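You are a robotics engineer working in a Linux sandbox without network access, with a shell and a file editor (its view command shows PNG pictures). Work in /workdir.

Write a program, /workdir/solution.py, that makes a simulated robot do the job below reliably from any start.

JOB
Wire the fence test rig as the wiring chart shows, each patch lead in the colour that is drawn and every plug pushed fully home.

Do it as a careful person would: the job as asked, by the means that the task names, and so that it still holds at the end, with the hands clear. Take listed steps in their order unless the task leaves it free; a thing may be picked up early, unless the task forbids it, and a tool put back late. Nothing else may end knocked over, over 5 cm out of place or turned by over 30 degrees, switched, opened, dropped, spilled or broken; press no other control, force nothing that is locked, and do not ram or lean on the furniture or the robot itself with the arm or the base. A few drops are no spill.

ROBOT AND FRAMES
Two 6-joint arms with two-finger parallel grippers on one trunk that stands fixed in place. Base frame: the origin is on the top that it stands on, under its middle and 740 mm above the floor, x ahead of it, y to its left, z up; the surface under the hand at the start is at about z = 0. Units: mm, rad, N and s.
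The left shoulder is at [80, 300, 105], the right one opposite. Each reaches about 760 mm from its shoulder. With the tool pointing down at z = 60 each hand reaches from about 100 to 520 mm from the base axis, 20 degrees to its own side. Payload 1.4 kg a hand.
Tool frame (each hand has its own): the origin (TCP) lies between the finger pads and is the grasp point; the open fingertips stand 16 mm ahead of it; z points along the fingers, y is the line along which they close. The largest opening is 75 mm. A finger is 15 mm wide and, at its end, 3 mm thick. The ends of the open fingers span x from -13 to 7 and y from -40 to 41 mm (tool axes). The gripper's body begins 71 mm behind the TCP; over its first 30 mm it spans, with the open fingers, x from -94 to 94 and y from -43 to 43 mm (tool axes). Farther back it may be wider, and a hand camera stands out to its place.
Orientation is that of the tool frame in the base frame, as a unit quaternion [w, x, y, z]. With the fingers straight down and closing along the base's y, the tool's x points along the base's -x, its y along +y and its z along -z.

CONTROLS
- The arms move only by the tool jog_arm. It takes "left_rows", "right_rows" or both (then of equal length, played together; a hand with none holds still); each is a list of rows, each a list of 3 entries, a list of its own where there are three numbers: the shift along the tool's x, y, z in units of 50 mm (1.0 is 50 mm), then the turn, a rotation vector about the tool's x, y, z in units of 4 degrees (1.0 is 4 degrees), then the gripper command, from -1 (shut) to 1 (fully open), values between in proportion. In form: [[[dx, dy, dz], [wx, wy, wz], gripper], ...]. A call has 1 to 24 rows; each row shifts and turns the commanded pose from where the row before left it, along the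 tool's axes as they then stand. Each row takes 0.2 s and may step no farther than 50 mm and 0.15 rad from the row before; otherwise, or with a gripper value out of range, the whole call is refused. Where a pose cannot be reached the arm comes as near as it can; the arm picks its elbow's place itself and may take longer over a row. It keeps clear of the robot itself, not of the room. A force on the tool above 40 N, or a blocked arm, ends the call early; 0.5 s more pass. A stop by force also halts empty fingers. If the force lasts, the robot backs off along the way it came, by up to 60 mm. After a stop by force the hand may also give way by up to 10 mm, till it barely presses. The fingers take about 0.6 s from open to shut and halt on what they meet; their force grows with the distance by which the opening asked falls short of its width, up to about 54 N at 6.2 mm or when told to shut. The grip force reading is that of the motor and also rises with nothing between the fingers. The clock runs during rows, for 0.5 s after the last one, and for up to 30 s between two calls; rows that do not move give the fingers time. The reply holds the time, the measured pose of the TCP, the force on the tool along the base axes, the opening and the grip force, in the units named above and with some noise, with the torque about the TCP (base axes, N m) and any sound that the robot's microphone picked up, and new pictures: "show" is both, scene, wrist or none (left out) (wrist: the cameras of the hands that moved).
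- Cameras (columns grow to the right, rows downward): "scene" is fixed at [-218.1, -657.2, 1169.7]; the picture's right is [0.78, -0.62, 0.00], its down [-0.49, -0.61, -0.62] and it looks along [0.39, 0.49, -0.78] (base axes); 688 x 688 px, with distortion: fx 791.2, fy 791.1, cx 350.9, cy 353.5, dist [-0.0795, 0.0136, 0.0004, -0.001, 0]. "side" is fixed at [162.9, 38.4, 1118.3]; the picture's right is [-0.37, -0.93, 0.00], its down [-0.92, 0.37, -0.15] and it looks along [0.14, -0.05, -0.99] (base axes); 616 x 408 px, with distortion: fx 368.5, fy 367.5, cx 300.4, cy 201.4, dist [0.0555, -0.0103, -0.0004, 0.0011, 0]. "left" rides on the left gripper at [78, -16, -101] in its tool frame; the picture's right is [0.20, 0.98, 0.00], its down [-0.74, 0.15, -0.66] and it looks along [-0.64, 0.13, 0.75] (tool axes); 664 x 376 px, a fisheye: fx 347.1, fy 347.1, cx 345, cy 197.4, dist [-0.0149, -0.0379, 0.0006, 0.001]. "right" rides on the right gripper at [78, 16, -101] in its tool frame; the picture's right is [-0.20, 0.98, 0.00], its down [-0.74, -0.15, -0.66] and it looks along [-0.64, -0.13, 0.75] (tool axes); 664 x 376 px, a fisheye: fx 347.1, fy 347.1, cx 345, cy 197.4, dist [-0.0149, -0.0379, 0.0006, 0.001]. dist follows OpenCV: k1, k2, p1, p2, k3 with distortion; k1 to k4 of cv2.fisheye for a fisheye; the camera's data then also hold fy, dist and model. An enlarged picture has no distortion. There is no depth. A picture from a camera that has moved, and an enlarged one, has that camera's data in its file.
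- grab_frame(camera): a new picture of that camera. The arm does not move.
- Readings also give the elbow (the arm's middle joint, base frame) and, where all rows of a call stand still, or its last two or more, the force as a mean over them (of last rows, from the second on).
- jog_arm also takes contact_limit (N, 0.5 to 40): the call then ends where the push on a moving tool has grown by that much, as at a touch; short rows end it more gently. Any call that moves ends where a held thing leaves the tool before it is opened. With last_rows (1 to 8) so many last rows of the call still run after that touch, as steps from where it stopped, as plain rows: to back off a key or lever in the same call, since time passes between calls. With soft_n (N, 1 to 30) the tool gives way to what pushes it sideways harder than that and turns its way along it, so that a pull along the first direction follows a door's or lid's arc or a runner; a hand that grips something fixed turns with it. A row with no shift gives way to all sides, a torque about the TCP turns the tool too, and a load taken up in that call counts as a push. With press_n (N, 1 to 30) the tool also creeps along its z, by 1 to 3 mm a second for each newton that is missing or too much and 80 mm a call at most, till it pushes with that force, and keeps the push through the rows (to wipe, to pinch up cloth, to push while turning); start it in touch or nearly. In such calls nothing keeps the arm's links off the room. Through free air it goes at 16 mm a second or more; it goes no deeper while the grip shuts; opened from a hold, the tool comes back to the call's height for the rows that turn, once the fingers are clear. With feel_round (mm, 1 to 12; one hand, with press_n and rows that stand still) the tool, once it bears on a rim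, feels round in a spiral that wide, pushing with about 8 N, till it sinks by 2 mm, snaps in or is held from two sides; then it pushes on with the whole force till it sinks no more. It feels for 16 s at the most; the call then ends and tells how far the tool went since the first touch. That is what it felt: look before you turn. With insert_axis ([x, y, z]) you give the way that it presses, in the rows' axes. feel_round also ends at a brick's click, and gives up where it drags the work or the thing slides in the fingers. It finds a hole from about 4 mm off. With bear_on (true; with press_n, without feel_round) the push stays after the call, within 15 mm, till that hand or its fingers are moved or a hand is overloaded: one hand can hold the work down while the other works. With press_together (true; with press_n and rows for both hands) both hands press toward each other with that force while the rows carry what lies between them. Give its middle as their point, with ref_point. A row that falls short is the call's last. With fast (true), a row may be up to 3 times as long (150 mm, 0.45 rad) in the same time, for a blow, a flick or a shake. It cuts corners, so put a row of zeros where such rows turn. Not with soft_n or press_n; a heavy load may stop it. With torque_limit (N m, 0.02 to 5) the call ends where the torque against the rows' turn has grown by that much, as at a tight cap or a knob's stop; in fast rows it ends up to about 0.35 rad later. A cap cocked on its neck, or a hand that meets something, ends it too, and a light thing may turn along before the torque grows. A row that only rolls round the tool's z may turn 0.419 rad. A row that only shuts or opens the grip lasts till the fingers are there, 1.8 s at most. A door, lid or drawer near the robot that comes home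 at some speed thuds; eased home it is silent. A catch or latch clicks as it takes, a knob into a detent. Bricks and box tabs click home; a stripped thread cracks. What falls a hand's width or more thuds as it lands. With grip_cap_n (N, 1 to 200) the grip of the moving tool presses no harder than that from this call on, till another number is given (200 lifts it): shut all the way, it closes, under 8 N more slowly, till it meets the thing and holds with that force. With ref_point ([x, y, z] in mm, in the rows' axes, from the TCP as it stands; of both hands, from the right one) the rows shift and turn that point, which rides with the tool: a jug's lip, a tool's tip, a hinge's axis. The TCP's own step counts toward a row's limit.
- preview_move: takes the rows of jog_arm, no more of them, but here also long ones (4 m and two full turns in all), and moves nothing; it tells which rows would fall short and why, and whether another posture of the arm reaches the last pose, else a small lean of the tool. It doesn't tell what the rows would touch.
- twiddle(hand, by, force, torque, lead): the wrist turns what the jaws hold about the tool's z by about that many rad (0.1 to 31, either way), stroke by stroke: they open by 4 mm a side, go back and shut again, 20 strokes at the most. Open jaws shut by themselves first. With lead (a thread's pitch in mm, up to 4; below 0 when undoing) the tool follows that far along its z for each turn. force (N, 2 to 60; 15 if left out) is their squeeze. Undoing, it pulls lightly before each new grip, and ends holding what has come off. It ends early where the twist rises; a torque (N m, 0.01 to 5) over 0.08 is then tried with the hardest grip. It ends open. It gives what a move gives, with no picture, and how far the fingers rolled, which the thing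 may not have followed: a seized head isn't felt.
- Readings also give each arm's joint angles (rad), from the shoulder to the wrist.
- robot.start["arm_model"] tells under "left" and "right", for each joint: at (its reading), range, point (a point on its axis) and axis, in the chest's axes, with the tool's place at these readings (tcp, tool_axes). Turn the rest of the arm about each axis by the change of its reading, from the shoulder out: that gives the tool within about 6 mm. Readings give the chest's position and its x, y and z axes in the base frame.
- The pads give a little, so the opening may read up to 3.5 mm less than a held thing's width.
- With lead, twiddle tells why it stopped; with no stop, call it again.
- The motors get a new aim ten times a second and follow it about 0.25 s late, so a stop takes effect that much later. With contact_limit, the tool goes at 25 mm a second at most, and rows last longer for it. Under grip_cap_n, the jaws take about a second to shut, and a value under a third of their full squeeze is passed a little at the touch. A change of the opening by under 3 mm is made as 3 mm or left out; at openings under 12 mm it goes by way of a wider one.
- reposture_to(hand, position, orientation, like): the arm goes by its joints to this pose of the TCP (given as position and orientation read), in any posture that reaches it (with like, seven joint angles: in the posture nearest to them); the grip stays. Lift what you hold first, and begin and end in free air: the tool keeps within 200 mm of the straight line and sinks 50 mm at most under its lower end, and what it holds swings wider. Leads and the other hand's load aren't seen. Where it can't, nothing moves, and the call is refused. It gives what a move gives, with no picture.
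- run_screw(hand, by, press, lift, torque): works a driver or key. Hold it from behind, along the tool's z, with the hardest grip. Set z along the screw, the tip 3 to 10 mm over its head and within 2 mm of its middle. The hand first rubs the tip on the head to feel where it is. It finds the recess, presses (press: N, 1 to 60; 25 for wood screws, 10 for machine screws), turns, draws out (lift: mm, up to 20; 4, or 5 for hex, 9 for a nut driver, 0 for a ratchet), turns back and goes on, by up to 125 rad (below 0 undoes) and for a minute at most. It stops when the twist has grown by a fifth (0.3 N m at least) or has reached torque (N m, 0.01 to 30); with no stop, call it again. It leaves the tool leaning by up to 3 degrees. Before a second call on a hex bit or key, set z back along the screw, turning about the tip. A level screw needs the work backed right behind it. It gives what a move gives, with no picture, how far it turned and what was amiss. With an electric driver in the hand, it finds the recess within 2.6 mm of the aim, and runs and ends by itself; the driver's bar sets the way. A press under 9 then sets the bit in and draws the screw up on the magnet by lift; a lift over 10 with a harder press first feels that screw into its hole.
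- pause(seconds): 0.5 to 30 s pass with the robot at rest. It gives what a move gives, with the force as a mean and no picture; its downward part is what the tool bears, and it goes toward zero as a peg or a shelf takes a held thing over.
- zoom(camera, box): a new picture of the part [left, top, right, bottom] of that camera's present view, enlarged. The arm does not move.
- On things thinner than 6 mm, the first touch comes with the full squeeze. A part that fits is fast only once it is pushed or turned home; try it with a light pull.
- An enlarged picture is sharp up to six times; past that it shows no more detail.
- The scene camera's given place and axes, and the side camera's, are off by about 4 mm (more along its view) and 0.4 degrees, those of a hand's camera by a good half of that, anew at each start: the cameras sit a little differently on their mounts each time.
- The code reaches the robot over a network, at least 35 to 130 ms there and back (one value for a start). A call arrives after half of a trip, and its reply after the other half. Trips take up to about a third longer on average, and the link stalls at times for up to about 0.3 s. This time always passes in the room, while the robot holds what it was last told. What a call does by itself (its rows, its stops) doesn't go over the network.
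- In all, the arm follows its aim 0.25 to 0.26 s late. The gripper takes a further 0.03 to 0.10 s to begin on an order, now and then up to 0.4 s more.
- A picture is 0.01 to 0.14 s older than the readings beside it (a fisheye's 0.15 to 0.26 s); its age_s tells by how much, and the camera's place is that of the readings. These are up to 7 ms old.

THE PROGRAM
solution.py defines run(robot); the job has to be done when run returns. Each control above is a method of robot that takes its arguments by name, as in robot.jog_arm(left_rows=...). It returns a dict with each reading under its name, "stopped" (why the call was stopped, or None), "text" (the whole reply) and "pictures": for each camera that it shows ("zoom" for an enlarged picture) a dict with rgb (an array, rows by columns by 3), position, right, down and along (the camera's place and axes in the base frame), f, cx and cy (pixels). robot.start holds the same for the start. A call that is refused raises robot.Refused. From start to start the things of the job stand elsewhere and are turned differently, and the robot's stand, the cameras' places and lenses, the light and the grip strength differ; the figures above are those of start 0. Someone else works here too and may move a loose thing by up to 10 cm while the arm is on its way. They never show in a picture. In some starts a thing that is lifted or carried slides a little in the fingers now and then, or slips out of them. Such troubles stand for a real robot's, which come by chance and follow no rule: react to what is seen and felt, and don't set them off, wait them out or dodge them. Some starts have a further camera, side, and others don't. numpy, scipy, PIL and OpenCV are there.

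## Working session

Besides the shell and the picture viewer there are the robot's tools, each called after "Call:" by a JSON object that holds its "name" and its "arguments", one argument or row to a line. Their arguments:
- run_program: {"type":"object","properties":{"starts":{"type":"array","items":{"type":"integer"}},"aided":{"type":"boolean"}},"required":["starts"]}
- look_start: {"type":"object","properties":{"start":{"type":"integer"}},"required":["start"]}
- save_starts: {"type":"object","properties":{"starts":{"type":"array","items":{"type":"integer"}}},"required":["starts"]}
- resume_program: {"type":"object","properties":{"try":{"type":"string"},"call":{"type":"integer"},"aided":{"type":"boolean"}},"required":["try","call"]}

Start 0 reads:
time: 0.0
left_position: [304.2, 296.2, 135.9]
left_orientation: [-0.009, 0.0, 1.0, -0.003]
left_contact_force: [0.7, 0.0, -0.9]
left_torque: [-0.02, 0.01, 0.01]
left_gripper_width: 75.1
left_grip_force: 0.1
left_joint angles: [0.009, 0.077, 0.0, 1.705, 1.377, 1.564, 0.01]
left_elbow: [100.1, 300.0, 368.0]
right_position: [397.2, -296.2, 120.9]
right_orientation: [-0.016, 0.001, 1.0, 0.002]
right_contact_force: [-0.4, 0.2, -0.3]
right_torque: [0.02, -0.02, -0.01]
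right_gripper_width: 75.1
right_grip_force: 0.0
right_joint angles: [0.007, 0.459, 0.0, 1.281, 1.431, 1.566, 0.009]
right_elbow: [197.0, -298.7, 342.1]
chest position: [0.1, 0.1, 105.0]
chest axes: [[1.0, 0.0, 0.0], [0.0, 1.0, 0.0], [0.0, 0.0, 1.0]]
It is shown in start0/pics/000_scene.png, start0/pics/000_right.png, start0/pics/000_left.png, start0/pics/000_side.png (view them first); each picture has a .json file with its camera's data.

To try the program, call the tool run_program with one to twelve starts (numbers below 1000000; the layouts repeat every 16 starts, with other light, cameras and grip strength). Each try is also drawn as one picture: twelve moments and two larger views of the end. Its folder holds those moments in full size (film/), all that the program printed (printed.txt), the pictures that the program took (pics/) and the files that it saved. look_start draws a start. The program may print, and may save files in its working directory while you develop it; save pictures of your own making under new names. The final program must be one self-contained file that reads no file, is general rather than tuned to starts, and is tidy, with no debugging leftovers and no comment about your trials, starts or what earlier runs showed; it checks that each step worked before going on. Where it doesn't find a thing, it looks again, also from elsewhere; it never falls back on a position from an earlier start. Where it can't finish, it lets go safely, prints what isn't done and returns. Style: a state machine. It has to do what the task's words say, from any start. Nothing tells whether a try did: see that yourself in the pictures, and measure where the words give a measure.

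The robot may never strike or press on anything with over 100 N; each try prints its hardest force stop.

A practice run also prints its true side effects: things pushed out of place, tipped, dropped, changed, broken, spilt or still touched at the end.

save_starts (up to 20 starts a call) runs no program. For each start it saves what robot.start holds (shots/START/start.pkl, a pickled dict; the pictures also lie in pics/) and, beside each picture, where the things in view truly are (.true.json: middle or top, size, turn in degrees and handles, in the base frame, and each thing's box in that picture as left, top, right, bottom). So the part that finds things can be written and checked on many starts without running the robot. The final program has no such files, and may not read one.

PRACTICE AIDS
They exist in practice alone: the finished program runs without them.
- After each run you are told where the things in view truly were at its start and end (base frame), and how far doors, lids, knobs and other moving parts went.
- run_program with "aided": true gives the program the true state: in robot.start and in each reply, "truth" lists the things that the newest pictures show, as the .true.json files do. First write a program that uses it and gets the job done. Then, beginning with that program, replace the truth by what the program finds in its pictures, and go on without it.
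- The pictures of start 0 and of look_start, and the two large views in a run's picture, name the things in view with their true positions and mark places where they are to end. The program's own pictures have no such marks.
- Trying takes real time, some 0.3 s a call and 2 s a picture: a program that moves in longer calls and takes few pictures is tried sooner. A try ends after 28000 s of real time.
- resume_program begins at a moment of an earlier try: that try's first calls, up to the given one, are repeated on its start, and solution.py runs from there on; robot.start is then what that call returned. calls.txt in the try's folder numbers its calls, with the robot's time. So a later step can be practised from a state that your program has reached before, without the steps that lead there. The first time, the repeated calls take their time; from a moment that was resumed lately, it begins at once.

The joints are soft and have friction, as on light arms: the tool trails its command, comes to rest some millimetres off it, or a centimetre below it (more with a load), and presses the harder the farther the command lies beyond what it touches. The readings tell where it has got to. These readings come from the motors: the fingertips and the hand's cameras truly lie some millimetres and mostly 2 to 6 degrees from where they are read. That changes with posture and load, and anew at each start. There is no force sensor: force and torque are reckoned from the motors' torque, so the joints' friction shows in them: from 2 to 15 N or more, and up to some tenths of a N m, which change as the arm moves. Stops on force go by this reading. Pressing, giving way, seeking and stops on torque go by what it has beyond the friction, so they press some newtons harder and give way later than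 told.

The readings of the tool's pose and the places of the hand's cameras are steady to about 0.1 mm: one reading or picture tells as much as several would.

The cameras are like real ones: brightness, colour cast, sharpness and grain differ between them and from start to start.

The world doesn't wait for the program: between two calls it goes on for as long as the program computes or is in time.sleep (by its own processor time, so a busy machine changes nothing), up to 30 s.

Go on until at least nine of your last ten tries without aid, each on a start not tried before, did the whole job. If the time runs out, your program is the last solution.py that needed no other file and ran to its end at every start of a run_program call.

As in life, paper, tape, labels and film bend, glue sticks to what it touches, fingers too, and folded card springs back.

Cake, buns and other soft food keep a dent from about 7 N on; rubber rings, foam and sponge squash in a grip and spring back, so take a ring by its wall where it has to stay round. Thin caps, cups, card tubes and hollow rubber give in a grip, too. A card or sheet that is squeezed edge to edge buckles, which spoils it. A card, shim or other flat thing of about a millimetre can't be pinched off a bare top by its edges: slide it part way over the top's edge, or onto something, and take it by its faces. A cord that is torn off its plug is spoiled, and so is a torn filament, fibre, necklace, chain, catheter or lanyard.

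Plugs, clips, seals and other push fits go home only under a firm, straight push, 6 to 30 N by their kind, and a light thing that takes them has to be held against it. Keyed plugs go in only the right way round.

```bash
cd /workdir; ls -laR . | head -60; for f in start0/pics/*.json; do echo $f; cat $f; echo; done; nproc; free -g; python3 -V; pip list 2>/dev/null
```

```text
.:
total 16
drwxr-xr-x  4 agent agent 4096 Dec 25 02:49 .
drwxr-xr-x 22 root  root  4096 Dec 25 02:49 ..
drwxr-xr-x  2 agent agent 4096 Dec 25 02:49 pics
drwxr-xr-x  3 agent agent 4096 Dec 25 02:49 start0

./pics:
total 8
drwxr-xr-x 2 agent agent 4096 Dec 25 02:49 .
drwxr-xr-x 4 agent agent 4096 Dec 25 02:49 ..

./start0:
total 12
drwxr-xr-x 3 agent agent 4096 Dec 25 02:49 .
drwxr-xr-x 4 agent agent 4096 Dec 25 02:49 ..
drwxr-xr-x 2 agent agent 4096 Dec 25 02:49 pics

./start0/pics:
total 1656
drwxr-xr-x 2 agent agent   4096 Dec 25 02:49 .
drwxr-xr-x 3 agent agent   4096 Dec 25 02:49 ..
-rw-r--r-- 1 agent agent    271 Jan  1  1970 000_left.json
-rw-r--r-- 1 agent agent 342017 Jan  1  1970 000_left.png
-rw-r--r-- 1 agent agent    271 Jan  1  1970 000_right.json
-rw-r--r-- 1 agent agent 340333 Jan  1  1970 000_right.png
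-rw-r--r-- 1 agent agent    276 Jan  1  1970 000_scene.json
-rw-r--r-- 1 agent agent 627979 Jan  1  1970 000_scene.png
-rw-r--r-- 1 agent agent    275 Jan  1  1970 000_side.json
-rw-r--r-- 1 agent agent 348708 Jan  1  1970 000_side.png
start0/pics/000_left.json
{"position": [227.3, 281.3, 237.8], "right": [-0.2045, 0.9789, -0.0025], "down": [0.751, 0.1586, 0.6409], "along": [0.6278, 0.1292, -0.7676], "f": 347.1, "cx": 345.0, "cy": 197.4, "fy": 347.1, "dist": [-0.0149, -0.0379, 0.0006, 0.001], "model": "fisheye", "age_s": 0.155}
start0/pics/000_right.json
{"position": [321.3, -280.3, 223.0], "right": [0.2032, 0.9791, -0.0027], "down": [0.7592, -0.1558, 0.6319], "along": [0.6183, -0.1305, -0.775], "f": 347.1, "cx": 345.0, "cy": 197.4, "fy": 347.1, "dist": [-0.0149, -0.0379, 0.0006, 0.001], "model": "fisheye", "age_s": 0.2}
start0/pics/000_scene.json
{"position": [-218.1, -657.2, 1169.7], "right": [0.7813, -0.6241, 0.0], "down": [-0.4881, -0.6111, -0.6231], "along": [0.3889, 0.4869, -0.7821], "f": 791.2, "cx": 350.9, "cy": 353.5, "fy": 791.1, "dist": [-0.0795, 0.0136, 0.0004, -0.001, 0], "model": "radial", "age_s": 0.109}
start0/pics/000_side.json
{"position": [162.9, 38.4, 1118.3], "right": [-0.3703, -0.9289, 0.0], "down": [-0.9188, 0.3663, -0.1469], "along": [0.1365, -0.0544, -0.9891], "f": 368.5, "cx": 300.4, "cy": 201.4, "fy": 367.5, "dist": [0.0555, -0.0103, -0.0004, 0.0011, 0], "model": "radial", "age_s": 0.103}
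2
               total        used        free      shared  buff/cache   available
Mem:               3           0           3           0           0           3
Swap:              0           0           0
Python 3.13.15
```

View /workdir/start0/pics/000_scene.png

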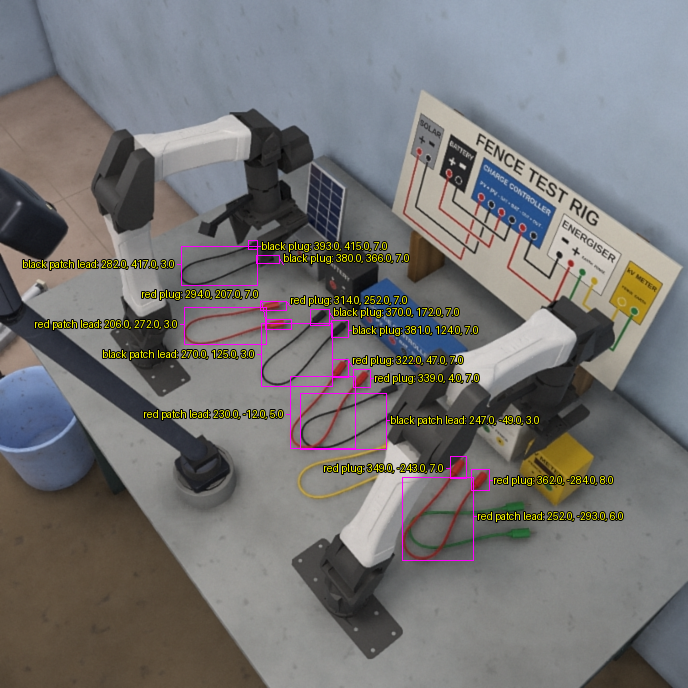

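View /workdir/start0/pics/000_right.png

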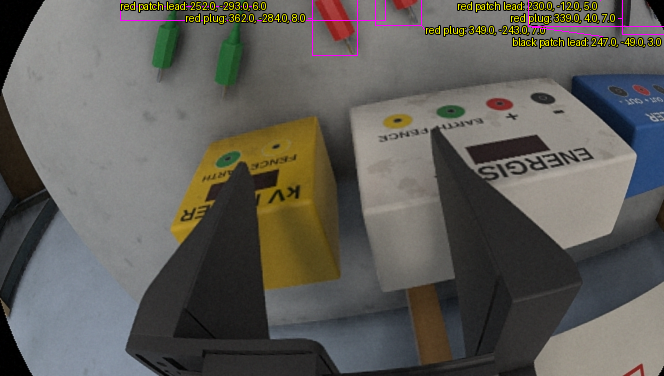

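View /workdir/start0/pics/000_left.png

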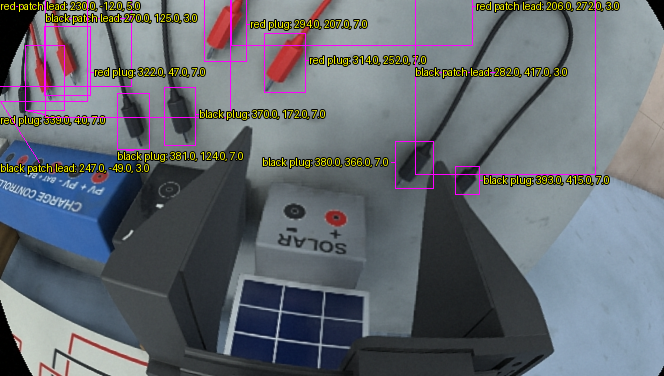

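View /workdir/start0/pics/000_side.png

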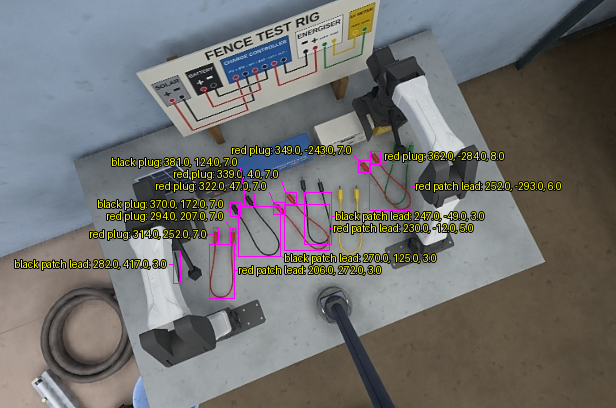

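Call:
{"name": "save_starts", "arguments": {
  "starts": [0,1,2,3,4,5,6,7,8,9,10,11,12,13,14,15]
}}

```text
shots/0: start.pkl, pics/000_scene.true.json, pics/000_right.true.json, pics/000_left.true.json, pics/000_side.true.json
shots/1: start.pkl, pics/000_scene.true.json, pics/000_right.true.json, pics/000_left.true.json, pics/000_side.true.json
shots/2: start.pkl, pics/000_scene.true.json, pics/000_right.true.json, pics/000_left.true.json, pics/000_side.true.json
shots/3: start.pkl, pics/000_scene.true.json, pics/000_right.true.json, pics/000_left.true.json, pics/000_side.true.json
shots/4: start.pkl, pics/000_scene.true.json, pics/000_right.true.json, pics/000_left.true.json, pics/000_side.true.json
shots/5: start.pkl, pics/000_scene.true.json, pics/000_right.true.json, pics/000_left.true.json, pics/000_side.true.json
shots/6: start.pkl, pics/000_scene.true.json, pics/000_right.true.json, pics/000_left.true.json, pics/000_side.true.json
shots/7: start.pkl, pics/000_scene.true.json, pics/000_right.true.json, pics/000_left.true.json, pics/000_side.true.json
shots/8: start.pkl, pics/000_scene.true.json, pics/000_right.true.json, pics/000_left.true.json, pics/000_side.true.json
shots/9: start.pkl, pics/000_scene.true.json, pics/000_right.true.json, pics/000_left.true.json, pics/000_side.true.json
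shots/10: start.pkl, pics/000_scene.true.json, pics/000_right.true.json, pics/000_left.true.json, pics/000_side.true.json
shots/11: start.pkl, pics/000_scene.true.json, pics/000_right.true.json, pics/000_left.true.json, pics/000_side.true.json
shots/12: start.pkl, pics/000_scene.true.json, pics/000_right.true.json, pics/000_left.true.json, pics/000_side.true.json
shots/13: start.pkl, pics/000_scene.true.json, pics/000_right.true.json, pics/000_left.true.json, pics/000_side.true.json
shots/14: start.pkl, pics/000_scene.true.json, pics/000_right.true.json, pics/000_left.true.json, pics/000_side.true.json
shots/15: start.pkl, pics/000_scene.true.json, pics/000_right.true.json, pics/000_left.true.json, pics/000_side.true.json
```

```bash
cd /workdir; ls -R shots | head -40; python3 -c "
import numpy, scipy, cv2, PIL
print(numpy.__version__, scipy.__version__, cv2.__version__, PIL.__version__)
"; python3 -c "import matplotlib; print(matplotlib.__version__)"; python3 -c "import sklearn"; python3 -c "import torch"; python3 -c "import skimage"; which gcc g++ cc
```

```text
shots:
0
1
10
11
12
13
14
15
2
3
4
5
6
7
8
9

shots/0:
pics
start.pkl

shots/0/pics:
000_left.json
000_left.png
000_left.true.json
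000_right.json
000_right.png
000_right.true.json
000_scene.json
000_scene.png
000_scene.true.json
000_side.json
000_side.png
000_side.true.json

shots/1:
pics
start.pkl

2.3.5 1.16.1 4.12.0 12.3.0Traceback (most recent call last):
  File "<string>", line 1, in <module>
    import matplotlib; print(matplotlib.__version__)
    ^^^^^^^^^^^^^^^^^
ModuleNotFoundError: No module named 'matplotlib'
Traceback (most recent call last):
  File "<string>", line 1, in <module>
    import sklearn
ModuleNotFoundError: No module named 'sklearn'
Traceback (most recent call last):
  File "<string>", line 1, in <module>
    import torch
ModuleNotFoundError: No module named 'torch'
Traceback (most recent call last):
  File "<string>", line 1, in <module>
    import skimage
ModuleNotFoundError: No module named 'skimage'
which: no gcc in (/usr/local/sbin:/usr/local/bin:/usr/sbin:/usr/bin:/sbin:/bin)
which: no g++ in (/usr/local/sbin:/usr/local/bin:/usr/sbin:/usr/bin:/sbin:/bin)
which: no cc in (/usr/local/sbin:/usr/local/bin:/usr/sbin:/usr/bin:/sbin:/bin)
```

```bash
cd /workdir; cat shots/0/pics/000_scene.true.json; echo; cat shots/0/pics/000_right.true.json; echo; python3 -c "
import pickle
d=pickle.load(open('shots/0/start.pkl','rb'))
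for k,v in d.items():
    if k=='pictures':
        for kk,vv in v.items(): print(kk,{a:(b.shape if hasattr(b,'shape') else b) for a,b in vv.items()})
    else: print(k, repr(v))
"
```

```text
{"time_s": 0.0, "things": [{"name": "red patch lead", "centre": [206.0, 272.0, 3.0], "corners": [[159.0, 318.0, 2.0], [139.0, 280.0, 2.0], [273.0, 216.0, 7.0], [293.0, 262.0, 7.0]], "top_z": 7.0, "box": [184, 307, 266, 344]}, {"name": "red plug", "centre": [314.0, 252.0, 7.0], "size": [15.0, 15.0, 50.0], "yaw": -114.0, "tilt": 90, "foot_top_z": [0.0, 15.0], "box": [260, 301, 286, 310]}, {"name": "red plug", "centre": [294.0, 207.0, 7.0], "size": [15.0, 15.0, 50.0], "yaw": -114.0, "tilt": 90, "foot_top_z": [-1.0, 15.0], "box": [265, 319, 291, 329]}, {"name": "black patch lead", "centre": [282.0, 417.0, 3.0], "corners": [[229.0, 454.0, 2.0], [215.0, 414.0, 2.0], [358.0, 372.0, 7.0], [371.0, 421.0, 7.0]], "top_z": 7.0, "box": [181, 246, 257, 285]}, {"name": "black plug", "centre": [393.0, 415.0, 7.0], "size": [15.0, 15.0, 50.0], "yaw": -104.0, "tilt": 90, "foot_top_z": [0.0, 15.0], "box": [248, 240, 257, 249]}, {"name": "black plug", "centre": [380.0, 366.0, 7.0], "size": [15.0, 15.0, 50.0], "yaw": -104.0, "tilt": 90, "foot_top_z": [-1.0, 15.0], "box": [256, 255, 279, 263]}, {"name": "red patch lead", "centre": [230.0, -12.0, 5.0], "corners": [[301.0, 39.0, 7.0], [163.0, -19.0, 3.0], [177.0, -55.0, 6.0], [317.0, -2.0, 8.0]], "top_z": 8.0, "box": [290, 376, 355, 448]}, {"name": "red plug", "centre": [322.0, 47.0, 7.0], "size": [15.0, 15.0, 50.0], "yaw": -68.0, "tilt": 90, "foot_top_z": [-1.0, 15.0], "box": [332, 359, 348, 377]}, {"name": "red plug", "centre": [339.0, 4.0, 7.0], "size": [15.0, 15.0, 50.0], "yaw": -73.0, "tilt": 90, "foot_top_z": [-1.0, 16.0], "box": [353, 369, 370, 387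]}, {"name": "black patch lead", "centre": [270.0, 125.0, 3.0], "corners": [[347.0, 168.0, 7.0], [205.0, 134.0, 2.0], [211.0, 92.0, 2.0], [358.0, 119.0, 7.0]], "top_z": 7.0, "box": [261, 323, 332, 386]}, {"name": "black plug", "centre": [370.0, 172.0, 7.0], "size": [15.0, 15.0, 50.0], "yaw": -78.0, "tilt": 90, "foot_top_z": [0.0, 15.0], "box": [310, 309, 329, 325]}, {"name": "black plug", "centre": [381.0, 124.0, 7.0], "size": [15.0, 15.0, 50.0], "yaw": -78.0, "tilt": 90, "foot_top_z": [-1.0, 15.0], "box": [331, 320, 348, 337]}, {"name": "red patch lead", "centre": [252.0, -293.0, 6.0], "corners": [[327.0, -250.0, 7.0], [186.0, -290.0, 5.0], [196.0, -331.0, 5.0], [339.0, -289.0, 8.0]], "top_z": 8.0, "box": [402, 477, 473, 560]}, {"name": "red plug", "centre": [349.0, -243.0, 7.0], "size": [15.0, 15.0, 50.0], "yaw": -74.0, "tilt": 90, "foot_top_z": [0.0, 15.0], "box": [450, 456, 466, 478]}, {"name": "red plug", "centre": [362.0, -284.0, 8.0], "size": [15.0, 15.0, 50.0], "yaw": -77.0, "tilt": 90, "foot_top_z": [-1.0, 16.0], "box": [471, 469, 489, 490]}, {"name": "black patch lead", "centre": [247.0, -49.0, 3.0], "corners": [[190.0, -14.0, 2.0], [181.0, -56.0, 2.0], [316.0, -92.0, 7.0], [342.0, -43.0, 7.0]], "top_z": 7.0, "box": [300, 393, 386, 449]}]}
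{"time_s": 0.0, "things": [{"name": "red patch lead", "centre": [206.0, 272.0, 3.0], "corners": [[159.0, 318.0, 2.0], [139.0, 280.0, 2.0], [273.0, 216.0, 7.0], [293.0, 262.0, 7.0]], "top_z": 7.0}, {"name": "red plug", "centre": [314.0, 252.0, 7.0], "size": [15.0, 15.0, 50.0], "yaw": -114.0, "tilt": 90, "foot_top_z": [0.0, 15.0]}, {"name": "red plug", "centre": [294.0, 207.0, 7.0], "size": [15.0, 15.0, 50.0], "yaw": -114.0, "tilt": 90, "foot_top_z": [-1.0, 15.0]}, {"name": "black patch lead", "centre": [282.0, 417.0, 3.0], "corners": [[229.0, 454.0, 2.0], [215.0, 414.0, 2.0], [358.0, 372.0, 7.0], [371.0, 421.0, 7.0]], "top_z": 7.0}, {"name": "black plug", "centre": [393.0, 415.0, 7.0], "size": [15.0, 15.0, 50.0], "yaw": -104.0, "tilt": 90, "foot_top_z": [0.0, 15.0]}, {"name": "black plug", "centre": [380.0, 366.0, 7.0], "size": [15.0, 15.0, 50.0], "yaw": -104.0, "tilt": 90, "foot_top_z": [-1.0, 15.0]}, {"name": "red patch lead", "centre": [230.0, -12.0, 5.0], "corners": [[301.0, 39.0, 7.0], [163.0, -19.0, 3.0], [177.0, -55.0, 6.0], [317.0, -2.0, 8.0]], "top_z": 8.0, "box": [604, -87, 657, -16]}, {"name": "red plug", "centre": [322.0, 47.0, 7.0], "size": [15.0, 15.0, 50.0], "yaw": -68.0, "tilt": 90, "foot_top_z": [-1.0, 15.0]}, {"name": "red plug", "centre": [339.0, 4.0, 7.0], "size": [15.0, 15.0, 50.0], "yaw": -73.0, "tilt": 90, "foot_top_z": [-1.0, 16.0], "box": [622, -45, 675, 34]}, {"name": "black patch lead", "centre": [270.0, 125.0, 3.0], "corners": [[347.0, 168.0, 7.0], [205.0, 134.0, 2.0], [211.0, 92.0, 2.0], [358.0, 119.0, 7.0]], "top_z": 7.0}, {"name": "black plug", "centre": [370.0, 172.0, 7.0], "size": [15.0, 15.0, 50.0], "yaw": -78.0, "tilt": 90, "foot_top_z": [0.0, 15.0]}, {"name": "black plug", "centre": [381.0, 124.0, 7.0], "size": [15.0, 15.0, 50.0], "yaw":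 -78.0, "tilt": 90, "foot_top_z": [-1.0, 15.0]}, {"name": "red patch lead", "centre": [252.0, -293.0, 6.0], "corners": [[327.0, -250.0, 7.0], [186.0, -290.0, 5.0], [196.0, -331.0, 5.0], [339.0, -289.0, 8.0]], "top_z": 8.0, "box": [120, -165, 385, 20]}, {"name": "red plug", "centre": [349.0, -243.0, 7.0], "size": [15.0, 15.0, 50.0], "yaw": -74.0, "tilt": 90, "foot_top_z": [0.0, 15.0], "box": [375, -47, 421, 25]}, {"name": "red plug", "centre": [362.0, -284.0, 8.0], "size": [15.0, 15.0, 50.0], "yaw": -77.0, "tilt": 90, "foot_top_z": [-1.0, 16.0], "box": [312, -17, 357, 55]}, {"name": "black patch lead", "centre": [247.0, -49.0, 3.0], "corners": [[190.0, -14.0, 2.0], [181.0, -56.0, 2.0], [316.0, -92.0, 7.0], [342.0, -43.0, 7.0]], "top_z": 7.0, "box": [528, -129, 676, 26]}]}
stopped None
text 'time: 0.0\nleft_position: [304.2, 296.2, 135.9]\nleft_orientation: [-0.009, 0.0, 1.0, -0.003]\nleft_contact_force: [0.7, 0.0, -0.9]\nleft_torque: [-0.02, 0.01, 0.01]\nleft_gripper_width: 75.1\nleft_grip_force: 0.1\nleft_joint angles: [0.009, 0.077, 0.0, 1.705, 1.377, 1.564, 0.01]\nleft_elbow: [100.1, 300.0, 368.0]\nright_position: [397.2, -296.2, 120.9]\nright_orientation: [-0.016, 0.001, 1.0, 0.002]\nright_contact_force: [-0.4, 0.2, -0.3]\nright_torque: [0.02, -0.02, -0.01]\nright_gripper_width: 75.1\nright_grip_force: 0.0\nright_joint angles: [0.007, 0.459, 0.0, 1.281, 1.431, 1.566, 0.009]\nright_elbow: [197.0, -298.7, 342.1]\nchest position: [0.1, 0.1, 105.0]\nchest axes: [[1.0, 0.0, 0.0], [0.0, 1.0, 0.0], [0.0, 0.0, 1.0]]'
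time 0.0
left_position [304.2, 296.2, 135.9]
left_orientation [-0.009, 0.0, 1.0, -0.003]
left_contact_force [0.7, 0.0, -0.9]
left_torque [-0.02, 0.01, 0.01]
left_gripper_width 75.1
left_grip_force 0.1
left_joint angles [0.009, 0.077, 0.0, 1.705, 1.377, 1.564, 0.01]
left_elbow [100.1, 300.0, 368.0]
right_position [397.2, -296.2, 120.9]
right_orientation [-0.016, 0.001, 1.0, 0.002]
right_contact_force [-0.4, 0.2, -0.3]
right_torque [0.02, -0.02, -0.01]
right_gripper_width 75.1
right_grip_force 0.0
right_joint angles [0.007, 0.459, 0.0, 1.281, 1.431, 1.566, 0.009]
right_elbow [197.0, -298.7, 342.1]
chest position [0.1, 0.1, 105.0]
chest axes [[1.0, 0.0, 0.0], [0.0, 1.0, 0.0], [0.0, 0.0, 1.0]]
scene {'position': (3,), 'right': (3,), 'down': (3,), 'along': (3,), 'f': 791.2, 'cx': 350.9, 'cy': 353.5, 'fy': 791.1, 'dist': (5,), 'model': 'radial', 'age_s': 0.109, 'rgb': (688, 688, 3)}
right {'position': (3,), 'right': (3,), 'down': (3,), 'along': (3,), 'f': 347.1, 'cx': 345.0, 'cy': 197.4, 'fy': 347.1, 'dist': (4,), 'model': 'fisheye', 'age_s': 0.2, 'rgb': (376, 664, 3)}
left {'position': (3,), 'right': (3,), 'down': (3,), 'along': (3,), 'f': 347.1, 'cx': 345.0, 'cy': 197.4, 'fy': 347.1, 'dist': (4,), 'model': 'fisheye', 'age_s': 0.155, 'rgb': (376, 664, 3)}
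side {'position': (3,), 'right': (3,), 'down': (3,), 'along': (3,), 'f': 368.5, 'cx': 300.4, 'cy': 201.4, 'fy': 367.5, 'dist': (5,), 'model': 'radial', 'age_s': 0.103, 'rgb': (408, 616, 3)}
arm_model {'left': {'at': [0.00908, 0.07749, 0.0, 1.70449, 1.37741, 1.56469, 0.0096], 'range': [[-2.58309, 3.01942], [-1.53589, 2.05949], [0.0, 0.0], [0.03491, 3.05433], [-1.53589, 1.53589], [0.03491, 3.10669], [-2.05949, 2.05949]], 'point': [[60.0, 300.0, -40.9], [80.0, 299.8, 0.0], [80.0, 299.8, 0.0], [100.5, 299.6, 263.2], [352.6, 297.3, 270.5], [390.8, 297.0, 195.8], [350.6, 297.2, 161.3]], 'axis': [[0.0, 0.0, -1.0], [0.009, 1.0, 0.0], [0.0, 0.0, 0.0], [0.009, 1.0, 0.0], [0.009, 1.0, 0.0], [0.9998, -0.009, -0.0179], [0.0179, 0.006, 0.9998]], 'slides': [False, False, False, False, False, False, False], 'tcp': [304.3, 296.3, 31.1], 'tool_axes': [[-0.9998, -0.0006, 0.0179], [-0.0007, 1.0, -0.0059], [-0.0179, -0.006, -0.9998]]}, 'right': {'at': [0.00785, 0.4585, 0.0, 1.28194, 1.43187, 1.56626, 0.00908], 'range': [[-2.58309, 3.01942], [-1.53589, 2.05949], [0.0, 0.0], [0.03491, 3.05433], [-1.53589, 1.53589], [0.03491, 3.10669], [-2.05949, 2.05949]], 'point': [[60.0, -300.0, -40.9], [80.0, -299.8, 0.0], [80.0, -299.8, 0.0], [196.8, -298.9, 236.8], [448.5, -296.9, 254.5], [485.7, -296.7, 179.4], [445.1, -296.8, 145.3]], 'axis': [[0.0, 0.0, 1.0], [-0.0079, 1.0, 0.0], [0.0, 0.0, 0.0], [-0.0079, 1.0, 0.0], [-0.0079, 1.0, 0.0], [-0.9995, -0.0078, 0.0307], [-0.0308, 0.0042, -0.9995]], 'slides': [False, False, False, False, False, False, False], 'tcp': [397.1, -296.2, 15.7], 'tool_axes': [[-0.9995, 0.0012, 0.0308], [0.0013, 1.0, 0.0042], [-0.0308, 0.0042, -0.9995]]}}
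```

```bash
cd /workdir; mkdir -p v; python3 -c "
import cv2, numpy as np
for g in range(4):
    ims=[cv2.imread(f'shots/{i}/pics/000_scene.png') for i in range(4*g,4*g+4)]
    print([i.shape for i in ims])
    ims=[cv2.resize(i,(688,688)) for i in ims]
    cv2.imwrite(f'v/sc{g}.png', np.vstack([np.hstack(ims[:2]),np.hstack(ims[2:])]))
"
```

```text
[(688, 688, 3), (688, 688, 3), (688, 688, 3), (688, 688, 3)]
[(688, 688, 3), (688, 688, 3), (688, 688, 3), (688, 688, 3)]
[(688, 688, 3), (688, 688, 3), (688, 688, 3), (688, 688, 3)]
[(688, 688, 3), (688, 688, 3), (688, 688, 3), (688, 688, 3)]
```

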